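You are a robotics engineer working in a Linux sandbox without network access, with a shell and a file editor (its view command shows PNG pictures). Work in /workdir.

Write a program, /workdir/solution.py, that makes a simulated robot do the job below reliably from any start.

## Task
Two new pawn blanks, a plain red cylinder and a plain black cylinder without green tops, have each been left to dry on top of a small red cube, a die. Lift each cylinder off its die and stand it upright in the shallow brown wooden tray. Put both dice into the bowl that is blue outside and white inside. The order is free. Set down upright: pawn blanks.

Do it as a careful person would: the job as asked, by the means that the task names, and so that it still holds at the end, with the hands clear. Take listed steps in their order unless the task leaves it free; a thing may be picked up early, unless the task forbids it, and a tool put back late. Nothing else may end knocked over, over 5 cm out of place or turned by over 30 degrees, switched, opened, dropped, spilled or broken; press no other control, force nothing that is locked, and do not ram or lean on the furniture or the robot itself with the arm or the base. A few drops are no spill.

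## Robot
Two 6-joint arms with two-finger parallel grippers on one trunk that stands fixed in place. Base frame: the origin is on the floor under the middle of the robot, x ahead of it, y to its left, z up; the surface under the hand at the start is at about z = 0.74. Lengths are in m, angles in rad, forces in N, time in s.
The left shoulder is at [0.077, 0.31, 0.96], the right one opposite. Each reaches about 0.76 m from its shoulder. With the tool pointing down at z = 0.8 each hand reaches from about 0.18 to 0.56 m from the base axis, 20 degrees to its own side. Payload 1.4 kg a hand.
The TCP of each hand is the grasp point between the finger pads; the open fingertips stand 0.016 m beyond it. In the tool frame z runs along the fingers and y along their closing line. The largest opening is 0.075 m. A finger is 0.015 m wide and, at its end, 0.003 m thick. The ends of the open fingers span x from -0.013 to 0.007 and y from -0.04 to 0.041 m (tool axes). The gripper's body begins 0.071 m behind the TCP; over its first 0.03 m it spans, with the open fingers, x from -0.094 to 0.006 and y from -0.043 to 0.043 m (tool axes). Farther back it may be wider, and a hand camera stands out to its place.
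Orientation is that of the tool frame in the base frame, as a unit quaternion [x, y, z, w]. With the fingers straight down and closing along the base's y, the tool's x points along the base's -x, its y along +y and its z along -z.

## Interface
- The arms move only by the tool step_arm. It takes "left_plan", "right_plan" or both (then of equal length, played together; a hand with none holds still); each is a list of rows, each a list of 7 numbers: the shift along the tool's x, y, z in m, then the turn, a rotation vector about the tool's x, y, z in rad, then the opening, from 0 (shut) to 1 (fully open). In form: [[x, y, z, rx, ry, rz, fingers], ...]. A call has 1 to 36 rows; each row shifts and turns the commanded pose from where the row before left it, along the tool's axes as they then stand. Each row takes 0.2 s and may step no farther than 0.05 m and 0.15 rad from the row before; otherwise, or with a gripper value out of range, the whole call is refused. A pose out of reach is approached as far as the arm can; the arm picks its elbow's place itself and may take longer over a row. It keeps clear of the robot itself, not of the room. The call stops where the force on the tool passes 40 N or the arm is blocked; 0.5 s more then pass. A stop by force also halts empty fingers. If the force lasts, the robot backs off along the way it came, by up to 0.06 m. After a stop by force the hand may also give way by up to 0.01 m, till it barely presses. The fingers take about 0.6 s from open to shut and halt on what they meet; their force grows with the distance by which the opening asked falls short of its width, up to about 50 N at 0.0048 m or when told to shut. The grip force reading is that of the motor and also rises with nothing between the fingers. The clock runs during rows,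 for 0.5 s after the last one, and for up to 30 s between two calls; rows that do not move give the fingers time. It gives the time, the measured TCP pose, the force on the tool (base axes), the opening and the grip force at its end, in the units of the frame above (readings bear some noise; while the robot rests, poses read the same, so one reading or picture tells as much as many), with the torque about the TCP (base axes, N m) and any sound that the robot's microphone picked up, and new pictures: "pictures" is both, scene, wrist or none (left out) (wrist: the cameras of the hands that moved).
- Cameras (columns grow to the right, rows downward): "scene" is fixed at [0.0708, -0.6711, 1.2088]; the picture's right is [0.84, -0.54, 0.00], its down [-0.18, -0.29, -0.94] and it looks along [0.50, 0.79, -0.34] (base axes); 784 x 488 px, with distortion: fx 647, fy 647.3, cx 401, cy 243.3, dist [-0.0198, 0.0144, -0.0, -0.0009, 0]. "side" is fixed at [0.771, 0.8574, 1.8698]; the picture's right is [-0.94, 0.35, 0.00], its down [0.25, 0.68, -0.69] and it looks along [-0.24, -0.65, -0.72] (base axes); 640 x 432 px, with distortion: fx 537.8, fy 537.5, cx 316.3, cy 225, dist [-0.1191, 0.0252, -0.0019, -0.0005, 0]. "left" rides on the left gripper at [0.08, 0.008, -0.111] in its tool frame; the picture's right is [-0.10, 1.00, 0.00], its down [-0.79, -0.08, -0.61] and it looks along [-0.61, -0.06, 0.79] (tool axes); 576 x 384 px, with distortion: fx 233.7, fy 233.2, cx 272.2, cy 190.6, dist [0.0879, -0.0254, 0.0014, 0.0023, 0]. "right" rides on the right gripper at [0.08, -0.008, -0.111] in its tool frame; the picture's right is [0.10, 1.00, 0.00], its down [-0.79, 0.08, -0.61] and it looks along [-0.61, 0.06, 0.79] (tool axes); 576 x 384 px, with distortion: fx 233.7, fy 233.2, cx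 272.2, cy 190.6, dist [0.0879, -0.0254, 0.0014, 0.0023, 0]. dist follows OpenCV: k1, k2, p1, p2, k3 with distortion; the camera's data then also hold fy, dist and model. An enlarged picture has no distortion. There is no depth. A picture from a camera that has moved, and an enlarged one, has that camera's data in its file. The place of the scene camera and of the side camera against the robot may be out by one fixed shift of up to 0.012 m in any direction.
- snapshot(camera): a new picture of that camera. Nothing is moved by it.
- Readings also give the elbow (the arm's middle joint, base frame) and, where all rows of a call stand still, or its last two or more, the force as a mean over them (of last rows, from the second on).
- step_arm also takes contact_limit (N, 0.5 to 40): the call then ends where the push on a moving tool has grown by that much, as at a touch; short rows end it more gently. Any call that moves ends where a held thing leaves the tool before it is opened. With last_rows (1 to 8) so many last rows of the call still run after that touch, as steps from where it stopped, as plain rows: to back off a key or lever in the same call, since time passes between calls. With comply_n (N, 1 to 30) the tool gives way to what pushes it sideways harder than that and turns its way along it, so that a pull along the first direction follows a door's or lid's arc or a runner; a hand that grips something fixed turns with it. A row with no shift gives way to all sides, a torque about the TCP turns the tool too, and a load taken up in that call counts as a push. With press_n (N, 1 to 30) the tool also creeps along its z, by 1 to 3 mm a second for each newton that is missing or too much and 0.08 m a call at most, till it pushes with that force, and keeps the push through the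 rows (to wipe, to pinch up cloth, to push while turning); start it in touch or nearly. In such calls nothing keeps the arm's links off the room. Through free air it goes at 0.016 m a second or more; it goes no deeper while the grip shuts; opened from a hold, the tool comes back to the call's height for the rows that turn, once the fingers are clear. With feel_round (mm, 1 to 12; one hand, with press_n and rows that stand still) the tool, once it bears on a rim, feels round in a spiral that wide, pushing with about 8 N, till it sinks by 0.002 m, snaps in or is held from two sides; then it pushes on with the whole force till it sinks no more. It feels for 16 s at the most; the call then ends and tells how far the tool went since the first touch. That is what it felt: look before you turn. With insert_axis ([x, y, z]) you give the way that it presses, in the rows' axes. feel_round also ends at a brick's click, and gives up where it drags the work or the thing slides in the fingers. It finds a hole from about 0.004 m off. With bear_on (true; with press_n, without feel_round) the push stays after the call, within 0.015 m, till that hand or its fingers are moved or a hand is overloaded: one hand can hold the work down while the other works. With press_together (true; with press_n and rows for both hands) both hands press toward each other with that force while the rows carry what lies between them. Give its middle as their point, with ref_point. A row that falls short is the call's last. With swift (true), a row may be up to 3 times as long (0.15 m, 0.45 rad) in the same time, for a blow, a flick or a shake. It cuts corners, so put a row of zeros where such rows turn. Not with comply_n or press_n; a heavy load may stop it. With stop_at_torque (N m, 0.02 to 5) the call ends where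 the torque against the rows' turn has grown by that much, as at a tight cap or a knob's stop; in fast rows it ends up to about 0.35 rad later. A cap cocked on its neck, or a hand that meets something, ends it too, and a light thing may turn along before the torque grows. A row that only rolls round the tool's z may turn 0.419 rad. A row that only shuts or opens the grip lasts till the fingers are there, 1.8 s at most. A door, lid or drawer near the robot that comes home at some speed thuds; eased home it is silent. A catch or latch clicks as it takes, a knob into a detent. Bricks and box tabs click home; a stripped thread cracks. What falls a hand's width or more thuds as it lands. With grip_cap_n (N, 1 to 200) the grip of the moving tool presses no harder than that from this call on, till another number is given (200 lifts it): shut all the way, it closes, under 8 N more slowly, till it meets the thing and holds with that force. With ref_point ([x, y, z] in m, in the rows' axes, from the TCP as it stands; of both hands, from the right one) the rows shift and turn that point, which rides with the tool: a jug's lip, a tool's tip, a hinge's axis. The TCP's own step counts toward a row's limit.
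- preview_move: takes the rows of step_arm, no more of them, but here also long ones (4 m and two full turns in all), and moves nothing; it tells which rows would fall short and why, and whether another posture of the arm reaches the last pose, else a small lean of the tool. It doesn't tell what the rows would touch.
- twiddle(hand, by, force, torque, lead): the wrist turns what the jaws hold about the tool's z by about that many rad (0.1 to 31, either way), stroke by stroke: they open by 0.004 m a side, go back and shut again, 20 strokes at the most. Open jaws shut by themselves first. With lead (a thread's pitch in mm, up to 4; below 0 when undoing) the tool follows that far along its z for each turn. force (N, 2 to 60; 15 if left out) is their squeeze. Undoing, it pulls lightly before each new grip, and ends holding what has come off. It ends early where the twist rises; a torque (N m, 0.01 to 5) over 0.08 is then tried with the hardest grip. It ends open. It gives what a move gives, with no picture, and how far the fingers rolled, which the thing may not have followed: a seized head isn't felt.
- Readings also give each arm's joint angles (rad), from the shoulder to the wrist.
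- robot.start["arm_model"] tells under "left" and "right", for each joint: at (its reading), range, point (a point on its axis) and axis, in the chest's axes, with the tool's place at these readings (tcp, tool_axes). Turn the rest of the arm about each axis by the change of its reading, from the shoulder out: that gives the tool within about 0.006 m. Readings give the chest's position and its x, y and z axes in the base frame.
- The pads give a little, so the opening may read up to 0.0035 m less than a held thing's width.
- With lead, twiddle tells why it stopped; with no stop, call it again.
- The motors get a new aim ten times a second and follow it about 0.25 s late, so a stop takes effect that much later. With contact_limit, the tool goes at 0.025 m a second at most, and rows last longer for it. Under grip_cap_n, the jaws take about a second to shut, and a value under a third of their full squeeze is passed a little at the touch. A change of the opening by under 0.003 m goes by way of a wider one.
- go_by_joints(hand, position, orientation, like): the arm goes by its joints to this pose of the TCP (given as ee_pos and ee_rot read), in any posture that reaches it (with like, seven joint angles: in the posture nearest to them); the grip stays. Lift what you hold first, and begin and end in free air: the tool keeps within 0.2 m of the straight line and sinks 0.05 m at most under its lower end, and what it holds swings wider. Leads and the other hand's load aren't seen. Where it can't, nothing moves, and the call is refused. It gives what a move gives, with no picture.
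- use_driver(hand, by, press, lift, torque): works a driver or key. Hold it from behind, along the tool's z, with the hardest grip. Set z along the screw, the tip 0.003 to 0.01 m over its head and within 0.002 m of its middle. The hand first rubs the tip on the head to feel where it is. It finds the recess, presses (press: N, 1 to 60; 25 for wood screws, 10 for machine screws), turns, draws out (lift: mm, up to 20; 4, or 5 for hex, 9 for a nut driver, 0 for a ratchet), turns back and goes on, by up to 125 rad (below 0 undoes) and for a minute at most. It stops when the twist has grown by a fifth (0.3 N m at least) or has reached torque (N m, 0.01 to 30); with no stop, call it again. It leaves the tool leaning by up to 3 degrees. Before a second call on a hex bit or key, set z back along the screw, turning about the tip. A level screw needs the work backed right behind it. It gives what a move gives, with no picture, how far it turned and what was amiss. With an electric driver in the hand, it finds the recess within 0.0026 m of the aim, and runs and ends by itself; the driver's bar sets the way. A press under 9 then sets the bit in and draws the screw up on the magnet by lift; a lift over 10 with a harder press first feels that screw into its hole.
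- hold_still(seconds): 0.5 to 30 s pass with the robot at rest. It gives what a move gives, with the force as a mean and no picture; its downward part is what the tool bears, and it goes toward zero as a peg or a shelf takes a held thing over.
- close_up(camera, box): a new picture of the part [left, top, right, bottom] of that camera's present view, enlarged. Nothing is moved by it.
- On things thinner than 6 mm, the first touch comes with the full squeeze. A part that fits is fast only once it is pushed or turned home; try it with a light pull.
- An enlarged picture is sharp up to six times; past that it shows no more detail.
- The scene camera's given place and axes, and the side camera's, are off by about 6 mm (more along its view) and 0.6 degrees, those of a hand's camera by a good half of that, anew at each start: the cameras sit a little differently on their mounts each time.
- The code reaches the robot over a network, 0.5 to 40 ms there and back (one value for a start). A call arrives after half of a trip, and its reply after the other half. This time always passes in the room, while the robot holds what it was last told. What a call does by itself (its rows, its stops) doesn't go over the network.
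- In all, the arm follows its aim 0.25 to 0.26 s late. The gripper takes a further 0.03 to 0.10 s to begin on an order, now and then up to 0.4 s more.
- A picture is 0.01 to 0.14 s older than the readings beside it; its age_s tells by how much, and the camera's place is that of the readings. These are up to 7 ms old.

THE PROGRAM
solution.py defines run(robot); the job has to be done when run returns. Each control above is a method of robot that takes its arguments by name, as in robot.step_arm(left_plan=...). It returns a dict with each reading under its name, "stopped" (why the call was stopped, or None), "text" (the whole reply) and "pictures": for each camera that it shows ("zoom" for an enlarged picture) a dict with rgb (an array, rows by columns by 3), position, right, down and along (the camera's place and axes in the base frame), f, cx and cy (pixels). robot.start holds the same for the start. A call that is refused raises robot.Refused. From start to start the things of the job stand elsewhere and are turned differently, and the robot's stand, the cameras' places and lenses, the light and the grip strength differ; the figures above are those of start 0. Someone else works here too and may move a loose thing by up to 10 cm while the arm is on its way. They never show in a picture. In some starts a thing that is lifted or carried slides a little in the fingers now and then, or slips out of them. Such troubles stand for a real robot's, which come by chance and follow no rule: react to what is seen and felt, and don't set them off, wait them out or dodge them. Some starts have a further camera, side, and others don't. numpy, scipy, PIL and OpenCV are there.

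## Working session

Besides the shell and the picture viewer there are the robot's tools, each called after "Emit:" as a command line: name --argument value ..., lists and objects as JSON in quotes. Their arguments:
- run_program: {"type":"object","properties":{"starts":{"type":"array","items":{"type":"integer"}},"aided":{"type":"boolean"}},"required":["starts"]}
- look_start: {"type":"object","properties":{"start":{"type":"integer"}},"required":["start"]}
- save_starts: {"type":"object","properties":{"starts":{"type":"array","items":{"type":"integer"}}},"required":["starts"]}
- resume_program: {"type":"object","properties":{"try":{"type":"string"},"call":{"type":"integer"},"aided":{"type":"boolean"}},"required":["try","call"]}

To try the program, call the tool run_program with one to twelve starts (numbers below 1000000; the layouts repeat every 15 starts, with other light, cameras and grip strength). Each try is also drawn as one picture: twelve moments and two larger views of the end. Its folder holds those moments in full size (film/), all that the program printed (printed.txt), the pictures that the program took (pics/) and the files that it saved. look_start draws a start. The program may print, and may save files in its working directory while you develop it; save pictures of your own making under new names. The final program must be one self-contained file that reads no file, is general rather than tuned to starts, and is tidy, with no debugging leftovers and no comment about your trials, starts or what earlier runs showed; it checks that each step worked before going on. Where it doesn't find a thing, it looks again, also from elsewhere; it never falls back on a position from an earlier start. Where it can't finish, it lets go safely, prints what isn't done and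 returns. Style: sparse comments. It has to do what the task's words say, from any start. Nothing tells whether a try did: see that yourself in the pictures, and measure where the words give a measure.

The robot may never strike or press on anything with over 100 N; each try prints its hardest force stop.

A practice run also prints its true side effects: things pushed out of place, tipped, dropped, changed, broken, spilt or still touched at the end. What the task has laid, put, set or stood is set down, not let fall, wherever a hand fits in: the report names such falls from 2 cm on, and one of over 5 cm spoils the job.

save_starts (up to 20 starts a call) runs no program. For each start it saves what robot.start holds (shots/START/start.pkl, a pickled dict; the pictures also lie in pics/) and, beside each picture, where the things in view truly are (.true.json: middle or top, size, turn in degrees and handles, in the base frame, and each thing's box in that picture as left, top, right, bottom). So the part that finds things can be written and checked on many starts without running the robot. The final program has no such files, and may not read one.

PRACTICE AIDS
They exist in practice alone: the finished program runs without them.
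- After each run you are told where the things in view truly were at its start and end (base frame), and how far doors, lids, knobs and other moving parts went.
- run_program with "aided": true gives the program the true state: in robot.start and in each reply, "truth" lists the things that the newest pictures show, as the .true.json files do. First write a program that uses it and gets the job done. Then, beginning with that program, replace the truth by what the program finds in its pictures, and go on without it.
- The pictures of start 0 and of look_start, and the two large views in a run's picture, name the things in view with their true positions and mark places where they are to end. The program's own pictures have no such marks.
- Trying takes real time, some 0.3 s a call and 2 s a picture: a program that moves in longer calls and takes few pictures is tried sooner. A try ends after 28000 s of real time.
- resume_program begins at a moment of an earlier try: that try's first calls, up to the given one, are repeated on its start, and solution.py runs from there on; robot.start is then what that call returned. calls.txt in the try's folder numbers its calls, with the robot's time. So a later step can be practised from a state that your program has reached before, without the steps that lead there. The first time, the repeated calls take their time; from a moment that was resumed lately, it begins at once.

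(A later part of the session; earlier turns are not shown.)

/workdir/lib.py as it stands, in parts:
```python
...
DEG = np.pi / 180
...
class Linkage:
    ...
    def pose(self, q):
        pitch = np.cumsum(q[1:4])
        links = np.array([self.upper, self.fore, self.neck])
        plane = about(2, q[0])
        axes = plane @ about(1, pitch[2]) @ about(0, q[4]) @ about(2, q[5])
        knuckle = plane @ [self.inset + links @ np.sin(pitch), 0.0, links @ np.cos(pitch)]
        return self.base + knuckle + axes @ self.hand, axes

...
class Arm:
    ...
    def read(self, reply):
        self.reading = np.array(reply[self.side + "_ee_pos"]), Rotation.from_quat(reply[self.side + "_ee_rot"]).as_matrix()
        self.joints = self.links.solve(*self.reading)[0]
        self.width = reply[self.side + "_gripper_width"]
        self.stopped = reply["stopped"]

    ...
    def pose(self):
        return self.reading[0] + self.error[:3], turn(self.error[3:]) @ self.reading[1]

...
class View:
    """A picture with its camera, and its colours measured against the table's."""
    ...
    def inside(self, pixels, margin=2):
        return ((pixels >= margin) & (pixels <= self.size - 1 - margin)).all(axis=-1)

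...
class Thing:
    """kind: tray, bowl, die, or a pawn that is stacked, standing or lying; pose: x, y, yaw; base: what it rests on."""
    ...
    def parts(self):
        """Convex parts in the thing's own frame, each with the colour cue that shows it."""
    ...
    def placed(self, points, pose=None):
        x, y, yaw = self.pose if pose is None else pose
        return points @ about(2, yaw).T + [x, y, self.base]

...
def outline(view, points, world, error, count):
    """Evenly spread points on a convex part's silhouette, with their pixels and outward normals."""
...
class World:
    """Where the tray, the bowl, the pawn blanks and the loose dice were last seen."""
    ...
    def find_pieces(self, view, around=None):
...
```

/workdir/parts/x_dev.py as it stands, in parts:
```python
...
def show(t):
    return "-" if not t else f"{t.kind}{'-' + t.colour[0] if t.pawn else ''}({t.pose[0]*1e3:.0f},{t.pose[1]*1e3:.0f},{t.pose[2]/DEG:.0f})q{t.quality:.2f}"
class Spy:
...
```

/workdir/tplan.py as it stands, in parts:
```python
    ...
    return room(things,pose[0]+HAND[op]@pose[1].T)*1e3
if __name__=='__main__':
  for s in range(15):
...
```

```bash
cd /workdir && cut -c1-165 runs/006_start6/dev.txt | sed -n 1,110p
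```

```text
  2   0.0 mount right True [ 3.5  5.8 -4.1]
  4   0.0 mount left True [-7.1 -2.1  8.9]
  5   3.2     move r 12 to [ 300.0 -460.0 1000.0] [-17.2   2.9] off [-0.3 -0.3 -1.4] F [-4.1  2.3 -3.5]
  6   4.0     fingers 0.075 w 75.0 moved [ 0.1 -0.1  0.3]
  7   7.3     move l 14 to [ 356.3   79.8 1030.0] [-14.4  18.0] off [-1.0  0.6 -2.3] F [-4.0  4.0 -4.5]
  9   7.3  examine 9 stacked-r(482,111,6)q0.92 -> stacked-r(481,111,91)q0.86
 10   7.3  examine 10 lying-b(505,-48,147)q0.88 -> stacked-b(490,-40,2)q0.73
 10   7.3 scan 8 left bowl(664,-71,155)q0.96 tray(755,180,4)q0.82 stacked-r(481,111,91)q0.86 stacked-b(490,-40,2)q0.73 d[-1.0  0.9 -1.7] w[-1.6 -1.1  1.3]
 10   7.3 GRASP stacked-r(481,111,91)q0.86 4.7 ('left', -24, 45, 0.046) 2.2s
 11  12.3     move l 7 to [475.9 112.8 865.0] [-24.2  45.0] off [-0.5  1.4 -1.3] F [-2.4  0.8  2.6]
 12  12.3 scan 12 left tray(729,148,94)q0.94 stacked-r(481,109,47)q0.96 stacked-b(490,-41,7)q0.91 d[-2.1  0.7  6.3] w[-0.6 -1.0  1.0]
 13  12.3  examine 13 stacked-r(481,109,47)q0.96 -> stacked-r(481,108,-2)q0.96
 13  12.3 GRASP stacked-r(481,108,-2)q0.96 5.5 ('left', -24, 45, 0.046) 2.3s
 14  16.0     move l 1 to [476.0 110.7 865.0] [-24.5  45.0] off [-0.4  1.7 -1.9] F [-1.7  2.6  1.8]
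 15  16.0 scan 15 left tray(729,148,94)q0.86 stacked-r(481,107,-7)q0.94 stacked-b(488,-43,6)q0.90 d[-2.0  5.6  4.3] w[-0.6 -1.2  0.7]
 16  16.0  examine 16 stacked-r(481,107,-7)q0.94 -> stacked-r(480,106,87)q0.95
 17  18.0     move l 1 to [475.0 108.8 818.6] [-24.5  45.0] off [-0.3  0.8 -2.2] F [1.5 0.4 2.3]
 19  18.0  refine 19 True stacked-r(480,107,88)q0.95 q0.88/1 change [-0.4 -0.3  0.1] d[-1.1  5.7  3.9] w[-0.6 -1.1  0.7]
 20  19.6     move l 2 to [474.6 109.0 784.6] [-24.5  45.0] off [-2.7  0.5 -2.4] F [0.0 0.1 2.4]
 22  19.6  refine 22 True stacked-r(480,106,88)q0.95 q0.85/1 change [ 1.4 -1.3  0.0] d[-1.6  6.0  4.4] w[-0.4 -1.1  0.7]
 23  20.6     move l 1 to [475.3 108.5 779.6] [-24.5  45.0] off [-0.4 -0.8 -0.9] F [-2.4  2.0  1.3]
 24  22.2     fingers 0 w 17.2 moved [ 1.7 -1.2  1.0]
 25  23.7     move l 2 to [476.7 106.4 809.7] [-24.5  45.0] off [ 0.3 -0.5 -0.7] F [ 0.3  0.4 -2.2]
 27  23.7  in hand 27 met 0.81 w 17.2 middle [4.6 0.1 7.3] change [ 2.9  0.1 -2.3] upright 46.7 change 1.7
 27  23.7 DELIVER 2.1 tray standing (array([715.2, 178.2, 745.0]), 4, 50) 0.0s
 28  26.1     move l 9 to [677.8 175.1 810.0] [ 4.5 49.7] off [-0.7  0.3  0.7] F [-13.1   3.6   2.3]
 30  26.1  in hand 30 met 0.63 w 17.2 middle [4.7 0.0 6.4] change [ 0.2 -0.1 -0.9] upright 46.6 change -0.0
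 30  26.1 scan 29 left tray(730,147,94)q0.94 d[-6.7 11.8  5.5] w[ 0.0 -0.0  0.7]
 30  26.1 DELIVER 2.5 tray standing (array([716.2, 177.0, 745.0]), 4, 50) 0.0s
 31  27.6     move l 3 to [714.3 176.8 797.9] [ 4.4 49.6] off [ 0.1 -0.2  1.2] F [-10.6   2.1   1.9]
 32  28.9     move l 2 to [714.3 176.8 775.9] [ 4.4 49.6] off [-0.9  0.1 -2.0] F [ 4.1 -1.7  1.1]
 33  29.8     move l 1 to [714.3 176.8 771.4] [ 4.4 49.6] off [ 2.1 -0.9  0.2] F [-14.1   3.9   3.1]
 34  30.5     move l 1 to [714.3 176.8 768.9] [ 4.4 49.6] off [3.2 0.2 3.1] F [ 0.5 -1.2  1.6]
 35  31.2     move l 1 to [714.3 176.8 766.4] [ 4.4 49.6] off [3.6 0.4 5.4] F [-1.5 -0.5  2.2]
 36  32.0     move l 1 to [717.9 177.2 771.8] [ 4.4 50.8] off [ 0.9 -1.1 -0.1] F [-11.3   2.6   2.5]
 36  32.0  touch True rel. expected [ 4.5 -0.7  3.8]
 37  33.8     fingers 0.032 w 31.9 moved [ 0.0 -0.5  0.5]
 38  35.3     move l 1 to [714.9 176.4 812.2] [ 4.4 49.6] off [ -3.0   0.8 -11.0] F [ 0.1 -0.3 -2.1]
 39  36.6     move l 1 to [708.0 177.8 865.0] [ 4.4 48.9] off [-1.4  0.8 -6.3] F [-4.8  1.2 -2.8]
 40  38.6     move l 6 to [507.5 216.2 920.0] [-10.6   5.0] off [ 1.2 -1.1  1.1] F [ 0.3 -0.3 -1.8]
 41  38.6 scan 41 left tray(730,148,92)q0.95 standing-r(724,179,-1)q0.99 die(480,106,3)q0.93 stacked-b(487,-44,8)q0.88 d[-2.9  7.1  5.9] w[-1.1 -0.2  0.3]
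 41  38.6 GRASP stacked-b(487,-44,8)q0.88 7.5 ('left', -39, 48, 0.046) 2.6s
 42  43.8     move l 9 to [482.1 -39.9 865.0] [-38.8  48.0] off [-1.5 -1.9  1.7] F [-2.8  2.1  2.6]
 44  43.8  examine 44 lying-b(511,-64,130)q0.45 -> standing-b(506,-58,-1)q0.61
 44  43.8 scan 43 left bowl(662,-71,170)q0.71 standing-b(506,-58,-1)q0.61 d[8.6 5.3 1.7] w[-0.6 -1.3 -0.1]
 45  43.8  examine 45 standing-b(506,-58,-1)q0.61 -> standing-b(506,-57,1)q0.67
 46  46.9     move l 9 to [ 356.3   79.8 1030.0] [-14.4  18.0] off [-1.8  0.0  0.7] F [ 4.7 -5.4  2.8]
 47  46.9 scan 47 left bowl(678,-63,143)q0.94 tray(732,148,94)q0.87 standing-b(505,-53,2)q0.88 die(482,107,6)q0.69 d[ 0.2  0.5 -3.9] w[-1.7 -0.9  0.5]
 48  50.5     move l 13 to [504.7 199.6 920.0] [-12.7   5.0] off [1.3 0.1 0.9] F [-10.9   2.9  -1.7]
 50  50.5  examine 50 stacked-b(488,-43,7)q0.87 -> stacked-b(489,-41,96)q0.61
 50  50.5 scan 49 left tray(732,147,92)q0.91 standing-r(727,180,-1)q0.99 die(482,107,2)q0.96 stacked-b(489,-41,96)q0.61 d[-0.7  6.5  4.6] w[-1.6 -0.3  0.6]
 50  50.5 GRASP stacked-b(489,-41,96)q0.61 7.9 ('left', -38, 48, 0.046) 2.6s
 51  56.1     move l 9 to [484.8 -37.6 865.0] [-38.5  48.0] off [-0.8 -2.1  1.5] F [ 1.8 -0.1  1.5]
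 53  56.1  examine 53 lying-b(507,-57,144)q0.46 -> standing-b(500,-54,-8)q0.60
 53  56.1 scan 52 left bowl(679,-65,150)q0.64 standing-b(500,-54,-8)q0.60 d[-2.6 10.1  7.3] w[ 0.3 -1.3  0.8]
 54  56.1  examine 54 standing-b(500,-54,-8)q0.60 -> standing-b(500,-54,3)q0.64
 55  58.8     move l 8 to [ 356.3   79.8 1030.0] [-14.4  18.0] off [-1.9 -0.4 -0.2] F [ 0.9 -1.9 -1.0]
 56  58.8 scan 56 left bowl(677,-63,149)q0.95 tray(736,151,95)q0.88 standing-b(505,-51,3)q0.90 die(485,106,2)q0.76 d[ 4.2 -4.2 -4.9] w[-2.1 -1.4  1.8]
 57  62.3     move l 13 to [508.9 201.0 920.0] [-12.4   5.0] off [ 0.0  0.7 -3.3] F [-9.7  1.3 -1.5]
 59  62.3  examine 59 stacked-b(498,-48,7)q0.86 -> stacked-b(500,-46,98)q0.68
 59  62.3 scan 58 left tray(737,149,94)q0.95 standing-r(731,182,-4)q0.99 die(487,105,4)q0.94 stacked-b(500,-46,98)q0.68 d[2.8 2.7 1.6] w[-1.8 -0.9  2.0]
 59  62.3 GRASP stacked-b(500,-46,98)q0.68 8.1 ('left', -38, 48, 0.046) 2.5s
 60  67.8     move l 9 to [495.1 -42.5 865.0] [-38.2  48.0] off [-0.9 -1.3  0.4] F [-0.6  1.3  3.9]
 62  67.8  examine 62 standing-b(489,-53,2)q0.85 -> standing-b(495,-58,-13)q0.66
 62  67.8 scan 61 left standing-b(495,-58,-13)q0.66 d[2.8 2.7 1.6] w[-1.8 -0.9  2.0]
 63  67.8  examine 63 standing-b(495,-58,-13)q0.66 -> standing-b(495,-59,-6)q0.54
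 64  70.7     move l 9 to [ 356.3   79.8 1030.0] [-14.4  18.0] off [-2.5 -0.1  0.8] F [-5.1  3.0 -5.5]
 65  70.7 scan 65 left bowl(676,-62,150)q0.94 tray(738,152,95)q0.92 standing-r(732,186,0)q0.98 standing-b(505,-52,2)q0.87 die(489,107,6)q0.70 d[ 7.9 -0.4 -2.9] w[-2.
 66  74.2     move l 13 to [514.3 200.6 920.0] [-12.3   5.0] off [-1.3  1.1 -5.3] F [-9.3  2.2 -1.6]
 68  74.2  examine 68 stacked-b(498,-46,9)q0.86 -> stacked-b(501,-45,17)q0.58
 68  74.2 scan 67 left tray(739,150,93)q0.93 standing-r(734,184,-2)q0.99 die(489,106,3)q0.96 stacked-b(501,-45,17)q0.58 d[5.2 5.8 3.9] w[-1.7 -0.3  1.6]
 68  74.2 GRASP stacked-b(501,-45,17)q0.58 8.0 ('left', -38, 48, 0.046) 2.7s
 69  79.9     move l 9 to [496.1 -41.3 865.0] [-38.0  48.0] off [-0.1 -1.5  1.6] F [0.4 0.3 2.4]
 70  79.9 scan 70 left bowl(673,-63,148)q0.73 d[19.2  8.2  1.2] w[-0.6 -1.3  1.6]
 71  79.9  examine 71 stacked-b(501,-45,17)q0.58 -> standing-b(514,-53,-12)q0.63
 72  82.5     move l 9 to [ 356.3   79.8 1030.0] [-14.4  18.0] off [-0.7  0.2  0.3] F [ 3.0 -2.8  0.5]
 73  82.5 scan 73 left bowl(675,-62,146)q0.95 tray(741,152,94)q0.88 standing-b(512,-48,-1)q0.92 die(490,109,1)q0.81 d[ 9.0  2.5 -4.7] w[-1.9 -1.0  0.7]
 74  86.1     move l 13 to [513.2 201.3 920.0] [-12.3   5.0] off [-0.8 -0.5 -0.9] F [ 3.0 -1.6  0.7]
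 76  86.1  examine 76 stacked-b(497,-42,96)q0.85 -> stacked-b(499,-38,7)q0.58
 76  86.1 scan 75 left tray(741,150,92)q0.93 standing-r(737,184,-4)q0.99 die(491,108,93)q0.96 stacked-b(499,-38,7)q0.58 d[8.3 8.5 3.0] w[-1.5 -0.4  1.0]
 76  86.1 GRASP stacked-b(499,-38,7)q0.58 7.9 ('left', -38, 48, 0.046) 2.9s
 77  92.2     move l 9 to [494.6 -34.7 865.0] [-37.6  48.0] off [-0.6 -0.4  0.0] F [ 3.8 -3.0  0.3]
 79  92.2  examine 79 standing-b(513,-48,-36)q0.66 -> standing-b(518,-55,-6)q0.65
 79  92.2 scan 78 left bowl(673,-62,148)q0.72 standing-b(518,-55,-6)q0.65 d[18.8  9.3  1.8] w[-0.7 -1.4  1.0]
 80  92.2  examine 80 standing-b(518,-55,-6)q0.65 -> standing-b(517,-54,-0)q0.68
 81  95.1     move l 9 to [ 356.3   79.8 1030.0] [-14.4  18.0] off [-1.2  0.5 -0.6] F [-2.1  0.6 -4.2]
 82  95.1 scan 82 left bowl(675,-62,142)q0.92 tray(743,151,94)q0.91 standing-b(514,-48,-3)q0.82 die(492,110,5)q0.66 d[11.4  3.9 -4.0] w[-1.9 -0.8  0.3]
 83  98.6     move l 13 to [515.0 200.9 920.0] [-12.3   5.0] off [-0.9  0.1  1.0] F [-0.8 -1.1  1.7]
 85  98.6  examine 85 stacked-b(499,-41,8)q0.86 -> stacked-b(499,-37,7)q0.57
 85  98.6 scan 84 left tray(743,150,92)q0.92 standing-r(738,184,2)q0.99 die(493,110,2)q0.95 stacked-b(499,-37,7)q0.57 d[10.4  9.3  3.4] w[-1.6 -0.3  0.7]
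 85  98.6 GRASP stacked-b(499,-37,7)q0.57 7.9 ('left', -38, 48, 0.046) 2.8s
 86 104.5     move l 9 to [494.8 -33.9 865.0] [-37.5  48.0] off [ 0.7 -2.1  0.2] F [ 2.0 -1.9  1.2]
 88 104.5  examine 88 lying-b(522,-57,131)q0.50 -> standing-b(516,-51,-1)q0.63
 88 104.5 scan 87 left bowl(673,-62,148)q0.70 standing-b(516,-51,-1)q0.63 d[18.8 10.9  0.2] w[-0.7 -1.4  0.7]
 89 104.5  examine 89 standing-b(516,-51,-1)q0.63 -> standing-b(516,-51,-23)q0.67
 90 107.4     move l 9 to [ 356.3   79.8 1030.0] [-14.4  18.0] off [-1.1  0.8 -1.2] F [-3.0  2.1 -3.9]
 91 107.4 scan 91 left bowl(674,-61,147)q0.93 tray(745,152,93)q0.92 standing-b(513,-46,0)q0.82 die(494,112,1)q0.80 d[10.6  5.9 -2.9] w[-1.6 -1.0 -0.2]
 92 110.9     move l 13 to [513.2 202.1 920.0] [-12.2   5.0] off [ 1.8 -0.7  5.6] F [ 4.2 -1.3  1.7]
 94 110.9  examine 94 stacked-b(499,-39,7)q0.85 -> stacked-b(499,-34,6)q0.56
 94 110.9 scan 93 left tray(745,151,92)q0.94 standing-r(740,185,1)q0.99 die(494,112,2)q0.95 stacked-b(499,-34,6)q0.56 d[12.3 12.3  5.0] w[-1.6 -0.3  0.1]
 94 110.9 GRASP stacked-b(499,-34,6)q0.56 7.8 ('left', -37, 48, 0.046) 2.8s
 95 116.7     move l 9 to [494.1 -30.9 865.0] [-37.3  48.0] off [-0.2 -1.0 -0.4] F [ 3.3 -2.4  1.5]
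 97 116.7  examine 97 lying-b(524,-51,143)q0.56 -> standing-b(517,-49,17)q0.64
 97 116.7 scan 96 left bowl(673,-61,133)q0.68 standing-b(517,-49,17)q0.64 d[19.1 11.5  1.0] w[-0.5 -1.3  0.2]
 98 116.7  examine 98 standing-b(517,-49,17)q0.64 -> standing-b(516,-49,-4)q0.65
 99 119.9     move l 9 to [ 356.3   79.8 1030.0] [-14.4  18.0] off [-0.5  0.3 -0.5] F [-4.7  3.2 -4.8]
100 119.9 scan 100 left bowl(691,-55,157)q0.96 tray(747,152,93)q0.90 standing-b(516,-46,0)q0.84 die(495,113,88)q0.72 d[13.0  5.5 -6.7] w[-1.8 -1.3  0.1]
101 123.4     move l 13 to [515.2 201.6 920.0] [-12.2   5.0] off [-0.7  0.1  1.5] F [-1.0 -0.2  0.4]
103 123.4  examine 103 stacked-b(503,-41,7)q0.86 -> stacked-b(507,-41,15)q0.59
103 123.4 scan 102 left tray(747,150,92)q0.91 standing-r(742,184,-4)q0.99 die(496,112,2)q0.91 stacked-b(507,-41,15)q0.59 d[13.9 10.5  2.3] w[-1.8 -0.6  0.6]
```

```bash
cd /workdir && grep -n -B6 "stopped short" runs/006_start6/dev.txt | cut -c1-165 | head -60; cat > rv.py <<'E'
import pickle,glob,numpy as np,cv2,sys
from lib import *
from types import SimpleNamespace as NS
from PIL import Image
_c={}
def entries(run):
    if run not in _c:_c[run]={e['n']:e for e in pickle.load(open(f'{run}/views.pkl','rb'))}
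    return _c[run]
def view(run,n):
    e=entries(run)[n];pic=dict(e['cam']);f=glob.glob(f'{run}/pics/{n:03d}_*.png')
    pic['rgb']=np.array(Image.open(f[0]).convert('RGB'))
    v=View(e['name'],pic,e['arm'] and NS(**e['arm']),e['whole'] and view(run,e['whole']));v.raw=pic['rgb'];v.e=e
    return v
def world(v):
    W=World()
    for d in v.e['world']:
        t=Thing(d['kind'],d['pose']);vars(t).update(d)
        if t.small:W.pieces.append(t)
        else:setattr(W,t.kind,t)
    return W
def draw(v,things,im=None):
    im=v.raw.copy() if im is None else im
    for t in things:
        for p,_ in t.parts():
            _,px,_=outline(v,p,t.placed(p),t.sighting[0],100)
            for u in px:
                if v.inside(u): im[int(u[1]+.5),int(u[0]+.5)]=(0,255,0)
    return im
def show(t):
    return "-" if not t else f"{t.kind}{'-' + t.colour[0] if t.pawn else ''}({t.pose[0]*1e3:.0f},{t.pose[1]*1e3:.0f},{t.pose[2]/DEG:.0f})q{t.quality:.2f}"
def grid(ims,n=3,f='v/a.png'):
    ims=list(ims)
    while len(ims)%n:ims.append(ims[0]*0)
    Image.fromarray(np.vstack([np.hstack(ims[i:i+n]) for i in range(0,len(ims),n)])).save(f)
if __name__=='__main__':
    ims=[]
    for a in sys.argv[2:]:
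        im=cv2.resize(view(sys.argv[1],int(a)).raw,(576,384));cv2.putText(im,a,(4,20),0,.7,(0,255,255),2);ims.append(im)
    grid(ims)
E
cat > dbg5.py <<'E'
from rv import *
ims=[]
for run,n in (('runs/006_start6',44),('runs/006_start6',50),('runs/006_start0',20)):
    v=view(run,n);W=world(v);k=[p for p in W.pieces if p.colour=='black'][0]
    oj=W.judge;L=[]
    def j(v,t):
        r=oj(v,t);L.append(r);return r
    W.judge=j;W.find_pieces(v);print(n,*map(show,L))
    st=max([t for t in L if t.kind=='stacked' and t.colour=='black'],key=lambda t:t.quality)
    ims+=[draw(v,[st]),(np.dstack([v.cues['red'],v.cues['black'],v.masks['reddish']])*255).astype(np.uint8),(np.dstack([v.masks['red'],v.masks['black'],v.masks['wood']])*255).astype(np.uint8)]
grid(ims)
E
python3 dbg5.py
```

```text
151-139 176.9     move l 9 to [506.8 -25.4 865.0] [-36.0  48.0] off [ 0.9 -1.5  2.3] F [ 1.7 -1.4  2.1]
152-141 176.9  examine 141 standing-b(520,-25,-20)q0.81 -> standing-b(520,-26,-9)q0.70
153-141 176.9 scan 140 left bowl(700,-42,159)q0.65 tray(792,157,4)q0.68 standing-b(520,-26,-9)q0.70 d[21.2 29.2 -0.4] w[ 1.2 -3.0  1.1]
154-142 176.9  examine 142 standing-b(520,-26,-9)q0.70 -> standing-b(520,-26,-8)q0.55
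155-143 179.8     move l 9 to [ 356.3   79.8 1030.0] [-14.4  18.0] off [ 1.4  0.8 -7.8] F [-4.3  3.5 -4.4]
156-144 179.8 scan 144 left bowl(699,-41,160)q0.92 tray(796,205,3)q0.69 standing-b(526,-23,-1)q0.83 die(508,124,2)q0.75 d[27.8 22.6 -8.2] w[-1.0 -2.3  0.9]
157:145 181.7 SETBACK the left arm stopped short: None
--
355-326 401.6 scan 325 left bowl(785,-0,159)q0.81 tray(847,216,93)q0.94 die(601,27,1)q0.89 d[110.3  77.9   5.0] w[-2.3 -0.2 -0.5]
356-327 403.3     move l 4 to [356.8 212.7 920.0] [-16.4   5.0] off [-5.0 -3.1 -3.1] F [ 1.2 -0.6  2.1]
357-329 403.3  examine 329 die(596,182,3)q0.60 -> die(602,182,-1)q0.83
358-329 403.3 scan 328 left die(601,28,1)q0.68 die(602,182,-1)q0.83 d[110.3  77.9   5.0] w[-2.3 -0.2 -0.5]
359-330 406.1     move l 8 to [ 503.5   87.0 1030.0] [-10.7  18.0] off [-10.1  -1.3  -0.4] F [-9.6  9.5 -6.6]
360-331 406.1 scan 331 left bowl(783,0,117)q0.96 tray(849,217,94)q0.82 die(604,26,-0)q0.84 die(601,179,2)q0.79 d[119.0  68.5  -0.0] w[-2.1 -0.3  1.2]
361:332 409.2 SETBACK the left arm stopped short: None
--
389-360 445.8  examine 360 die(615,171,1)q0.61 -> die(619,172,1)q0.85
390-361 445.8  examine 361 die(616,17,87)q0.59 -> die(618,17,1)q0.84
391-361 445.8 scan 359 left - die(618,17,1)q0.84 d[126.1  67.8   9.3] w[-2.4 -0.0 -0.5]
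392-362 448.7     move l 8 to [ 503.5   87.0 1030.0] [-10.7  18.0] off [-1.6  2.9 -2.7] F [-2.7  5.8 -5.1]
393-364 448.7  examine 364 die(619,161,3)q0.79 -> die(619,162,4)q0.82
394-364 448.7 scan 363 left bowl(808,-13,119)q0.96 tray(868,205,96)q0.81 die(619,162,4)q0.82 die(624,15,-1)q0.76 d[140.5  55.7  -0.5] w[-2.7 -0.3  2.0]
395:365 452.0 SETBACK the left arm stopped short: None
--
424-394 487.6  examine 394 die(639,171,3)q0.56 -> die(641,172,1)q0.88
425-394 487.6 scan 392 left - - d[142.9  63.3   9.5] w[-1.9 -0.9  0.4]
426-395 490.3     move l 8 to [ 503.5   87.0 1030.0] [-10.7  18.0] off [-1.2  2.7 -2.2] F [-4.6  6.1 -4.5]
427-397 490.3  examine 397 die(642,166,3)q0.79 -> die(644,170,93)q0.86
428-398 490.3  examine 398 die(650,15,1)q0.73 -> die(650,15,3)q0.88
429-398 490.3 scan 396 left bowl(828,-9,156)q0.94 tray(918,238,4)q0.74 - - d[159.3  56.8   0.7] w[-1.9 -0.8  1.6]
430:399 493.7 SETBACK the left arm stopped short: None
431-399 493.7     move l 14 to [ 200.2  321.2 1030.0] [ 2.5 18.0] off [ 89.3 -65.2  -6.2] F [-0.6 -2.3  2.3]
432-400 494.4     fingers 0.075 w 75.0 moved [0.0 0.0 0.0]
433-401 495.1     move l 1 to [ 289.5  255.9 1023.8] [-1.0 18.1] off [ 0.1 -0.1 -0.2] F [-0.1  0.7  2.9]
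434:402 496.2 SETBACK the left arm stopped short: NoneTraceback (most recent call last):
  File "/workdir/dbg5.py", line 4, in <module>
    v=view(run,n);W=world(v);k=[p for p in W.pieces if p.colour=='black'][0]
  File "/workdir/rv.py", line 11, in view
    pic['rgb']=np.array(Image.open(f[0]).convert('RGB'))
                                   ~^^^
IndexError: list index out of range
```

View /workdir/v/a.png

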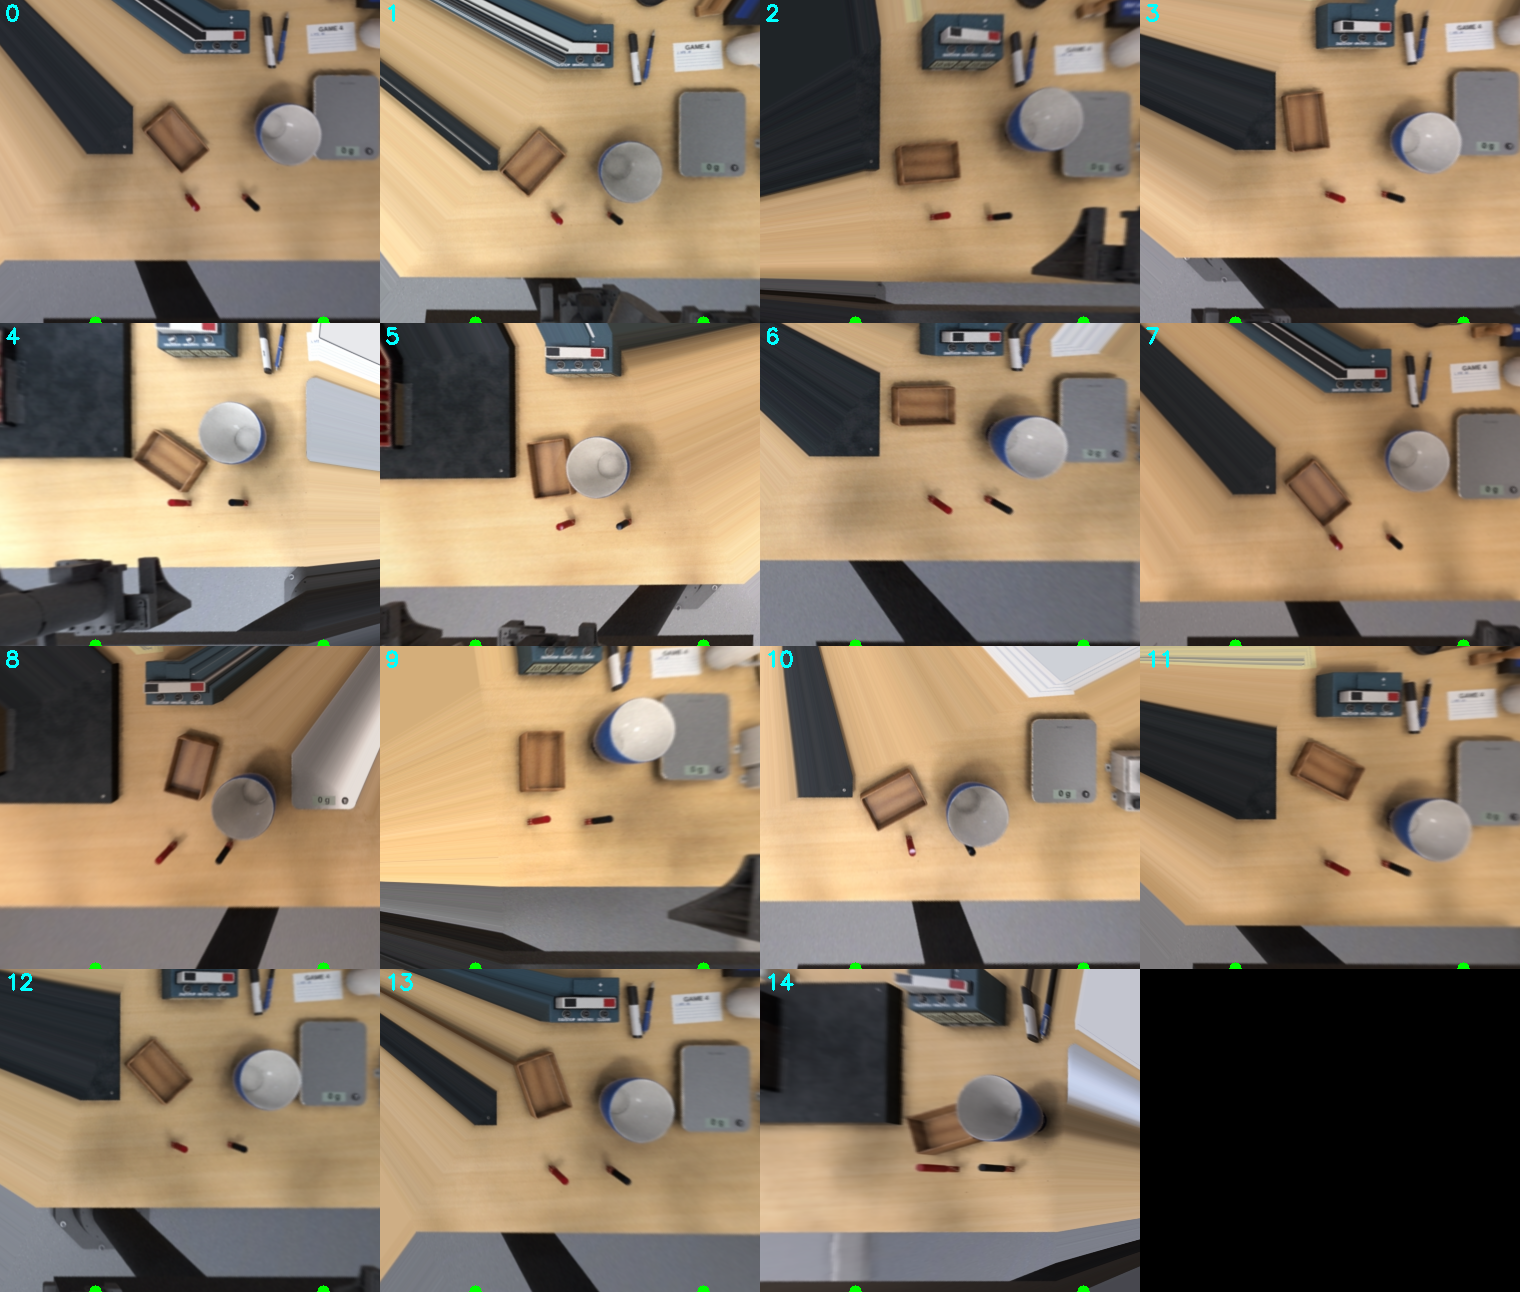

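```bash
cd /workdir && ls runs/006_start6/pics | grep png | tr '\n' ' ' | cut -c1-900; echo; ls runs/006_start6/pics | grep -c png; grep -c "snapshot\|close_up" runs/006_start6/calls.txt; ls runs/006_start10/pics | grep png | tr '\n' ' '; du -sh runs/006*
```

```text
000_left.png 000_right.png 000_scene.png 000_side.png 001_right.png 002_zoom.png 003_left.png 004_zoom.png 009_left.png 010_zoom.png 011_zoom.png 014_left.png 015_zoom.png 017_left.png 018_zoom.png 021_left.png 022_zoom.png 024_left.png 025_zoom.png 030_left.png 031_zoom.png 033_left.png 034_zoom.png 047_left.png 050_left.png 051_zoom.png 052_zoom.png 054_left.png 057_left.png 058_zoom.png 061_left.png 062_zoom.png 063_zoom.png 065_left.png 068_left.png 069_zoom.png 072_left.png 073_zoom.png 074_zoom.png 076_left.png 079_left.png 080_zoom.png 083_left.png 084_zoom.png 086_left.png 089_left.png 090_zoom.png 093_left.png 094_zoom.png 095_zoom.png 097_left.png 100_left.png 101_zoom.png 104_left.png 105_zoom.png 106_zoom.png 108_left.png 111_left.png 112_zoom.png 115_left.png 116_zoom.png 117_zoom.png 119_left.png 122_left.png 123_zoom.png 125_left.png 126_zoom.png 129_left.png 131_left.png 

229
225
000_left.png 000_right.png 000_scene.png 000_side.png 001_right.png 002_zoom.png 003_left.png 004_zoom.png 009_left.png 010_zoom.png 011_zoom.png 013_left.png 014_zoom.png 016_left.png 017_zoom.png 020_left.png 021_zoom.png 025_left.png 026_zoom.png 029_left.png 030_zoom.png 044_left.png 047_left.png 048_zoom.png 050_left.png 051_zoom.png 053_left.png 054_zoom.png 064_left.png 065_zoom.png 067_left.png 068_zoom.png 082_left.png 085_left.png 086_zoom.png 088_left.png 089_zoom.png 091_left.png 092_zoom.png 097_left.png 098_zoom.png 100_left.png 101_zoom.png 118_left.png 120_left.png 121_zoom.png 124_left.png 125_zoom.png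 127_left.png 128_zoom.png 133_left.png 134_zoom.png 136_left.png 137_zoom.png 152_left.png 153_zoom.png 158_left.png 159_zoom.png 161_left.png 163_left.png 166_left.png 167_zoom.png 172_right.png 174_right.png 176_right.png 181_left.png 183_left.png 185_left.png 186_zoom.png 189_left.png 194_right.png 197_side.png 198_zoom.png 199_scene.png 98M	runs/006_start0
33M	runs/006_start10
105M	runs/006_start6
```

```bash
cd /workdir && python3 - <<'E'
s=open('rv.py').read()
s=s.replace("f=glob.glob(f'{run}/pics/{n:03d}_*.png')","f=[sorted((x for x in glob.glob(f'{run}/pics/*.png') if '/000_' not in x),key=lambda x:int(x.split('/')[-1].split('_')[0]))[list(entries(run)).index(n)]]")
open('rv.py','w').write(s)
E
python3 dbg5.py
```

```text
44 standing-b(506,-58,-1)q0.61 lying-b(515,-64,141)q0.36 stacked-b(489,-44,30)q0.00 stacked-b(489,-44,25)q0.00 stacked-b(489,-44,50)q0.00 lying-b(514,-65,135)q0.35
50 die(487,-48,3)q0.13 stacked-b(489,-41,6)q0.60 die(488,-46,16)q0.10 stacked-b(491,-44,15)q0.59 die(487,-47,92)q0.13 stacked-b(489,-40,96)q0.59 standing-b(499,-58,-12)q0.46 stacked-b(489,-41,6)q0.60 stacked-b(491,-44,15)q0.58 stacked-b(489,-41,96)q0.61 lying-b(493,-71,105)q0.28 lying-b(494,-72,105)q0.28
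20 standing-b(439,-97,-22)q0.37 lying-b(440,-96,25)q0.25 lying-b(441,-97,36)q0.21 stacked-b(424,-103,-0)q0.55 stacked-b(424,-103,0)q0.55 stacked-b(424,-103,54)q0.40
```

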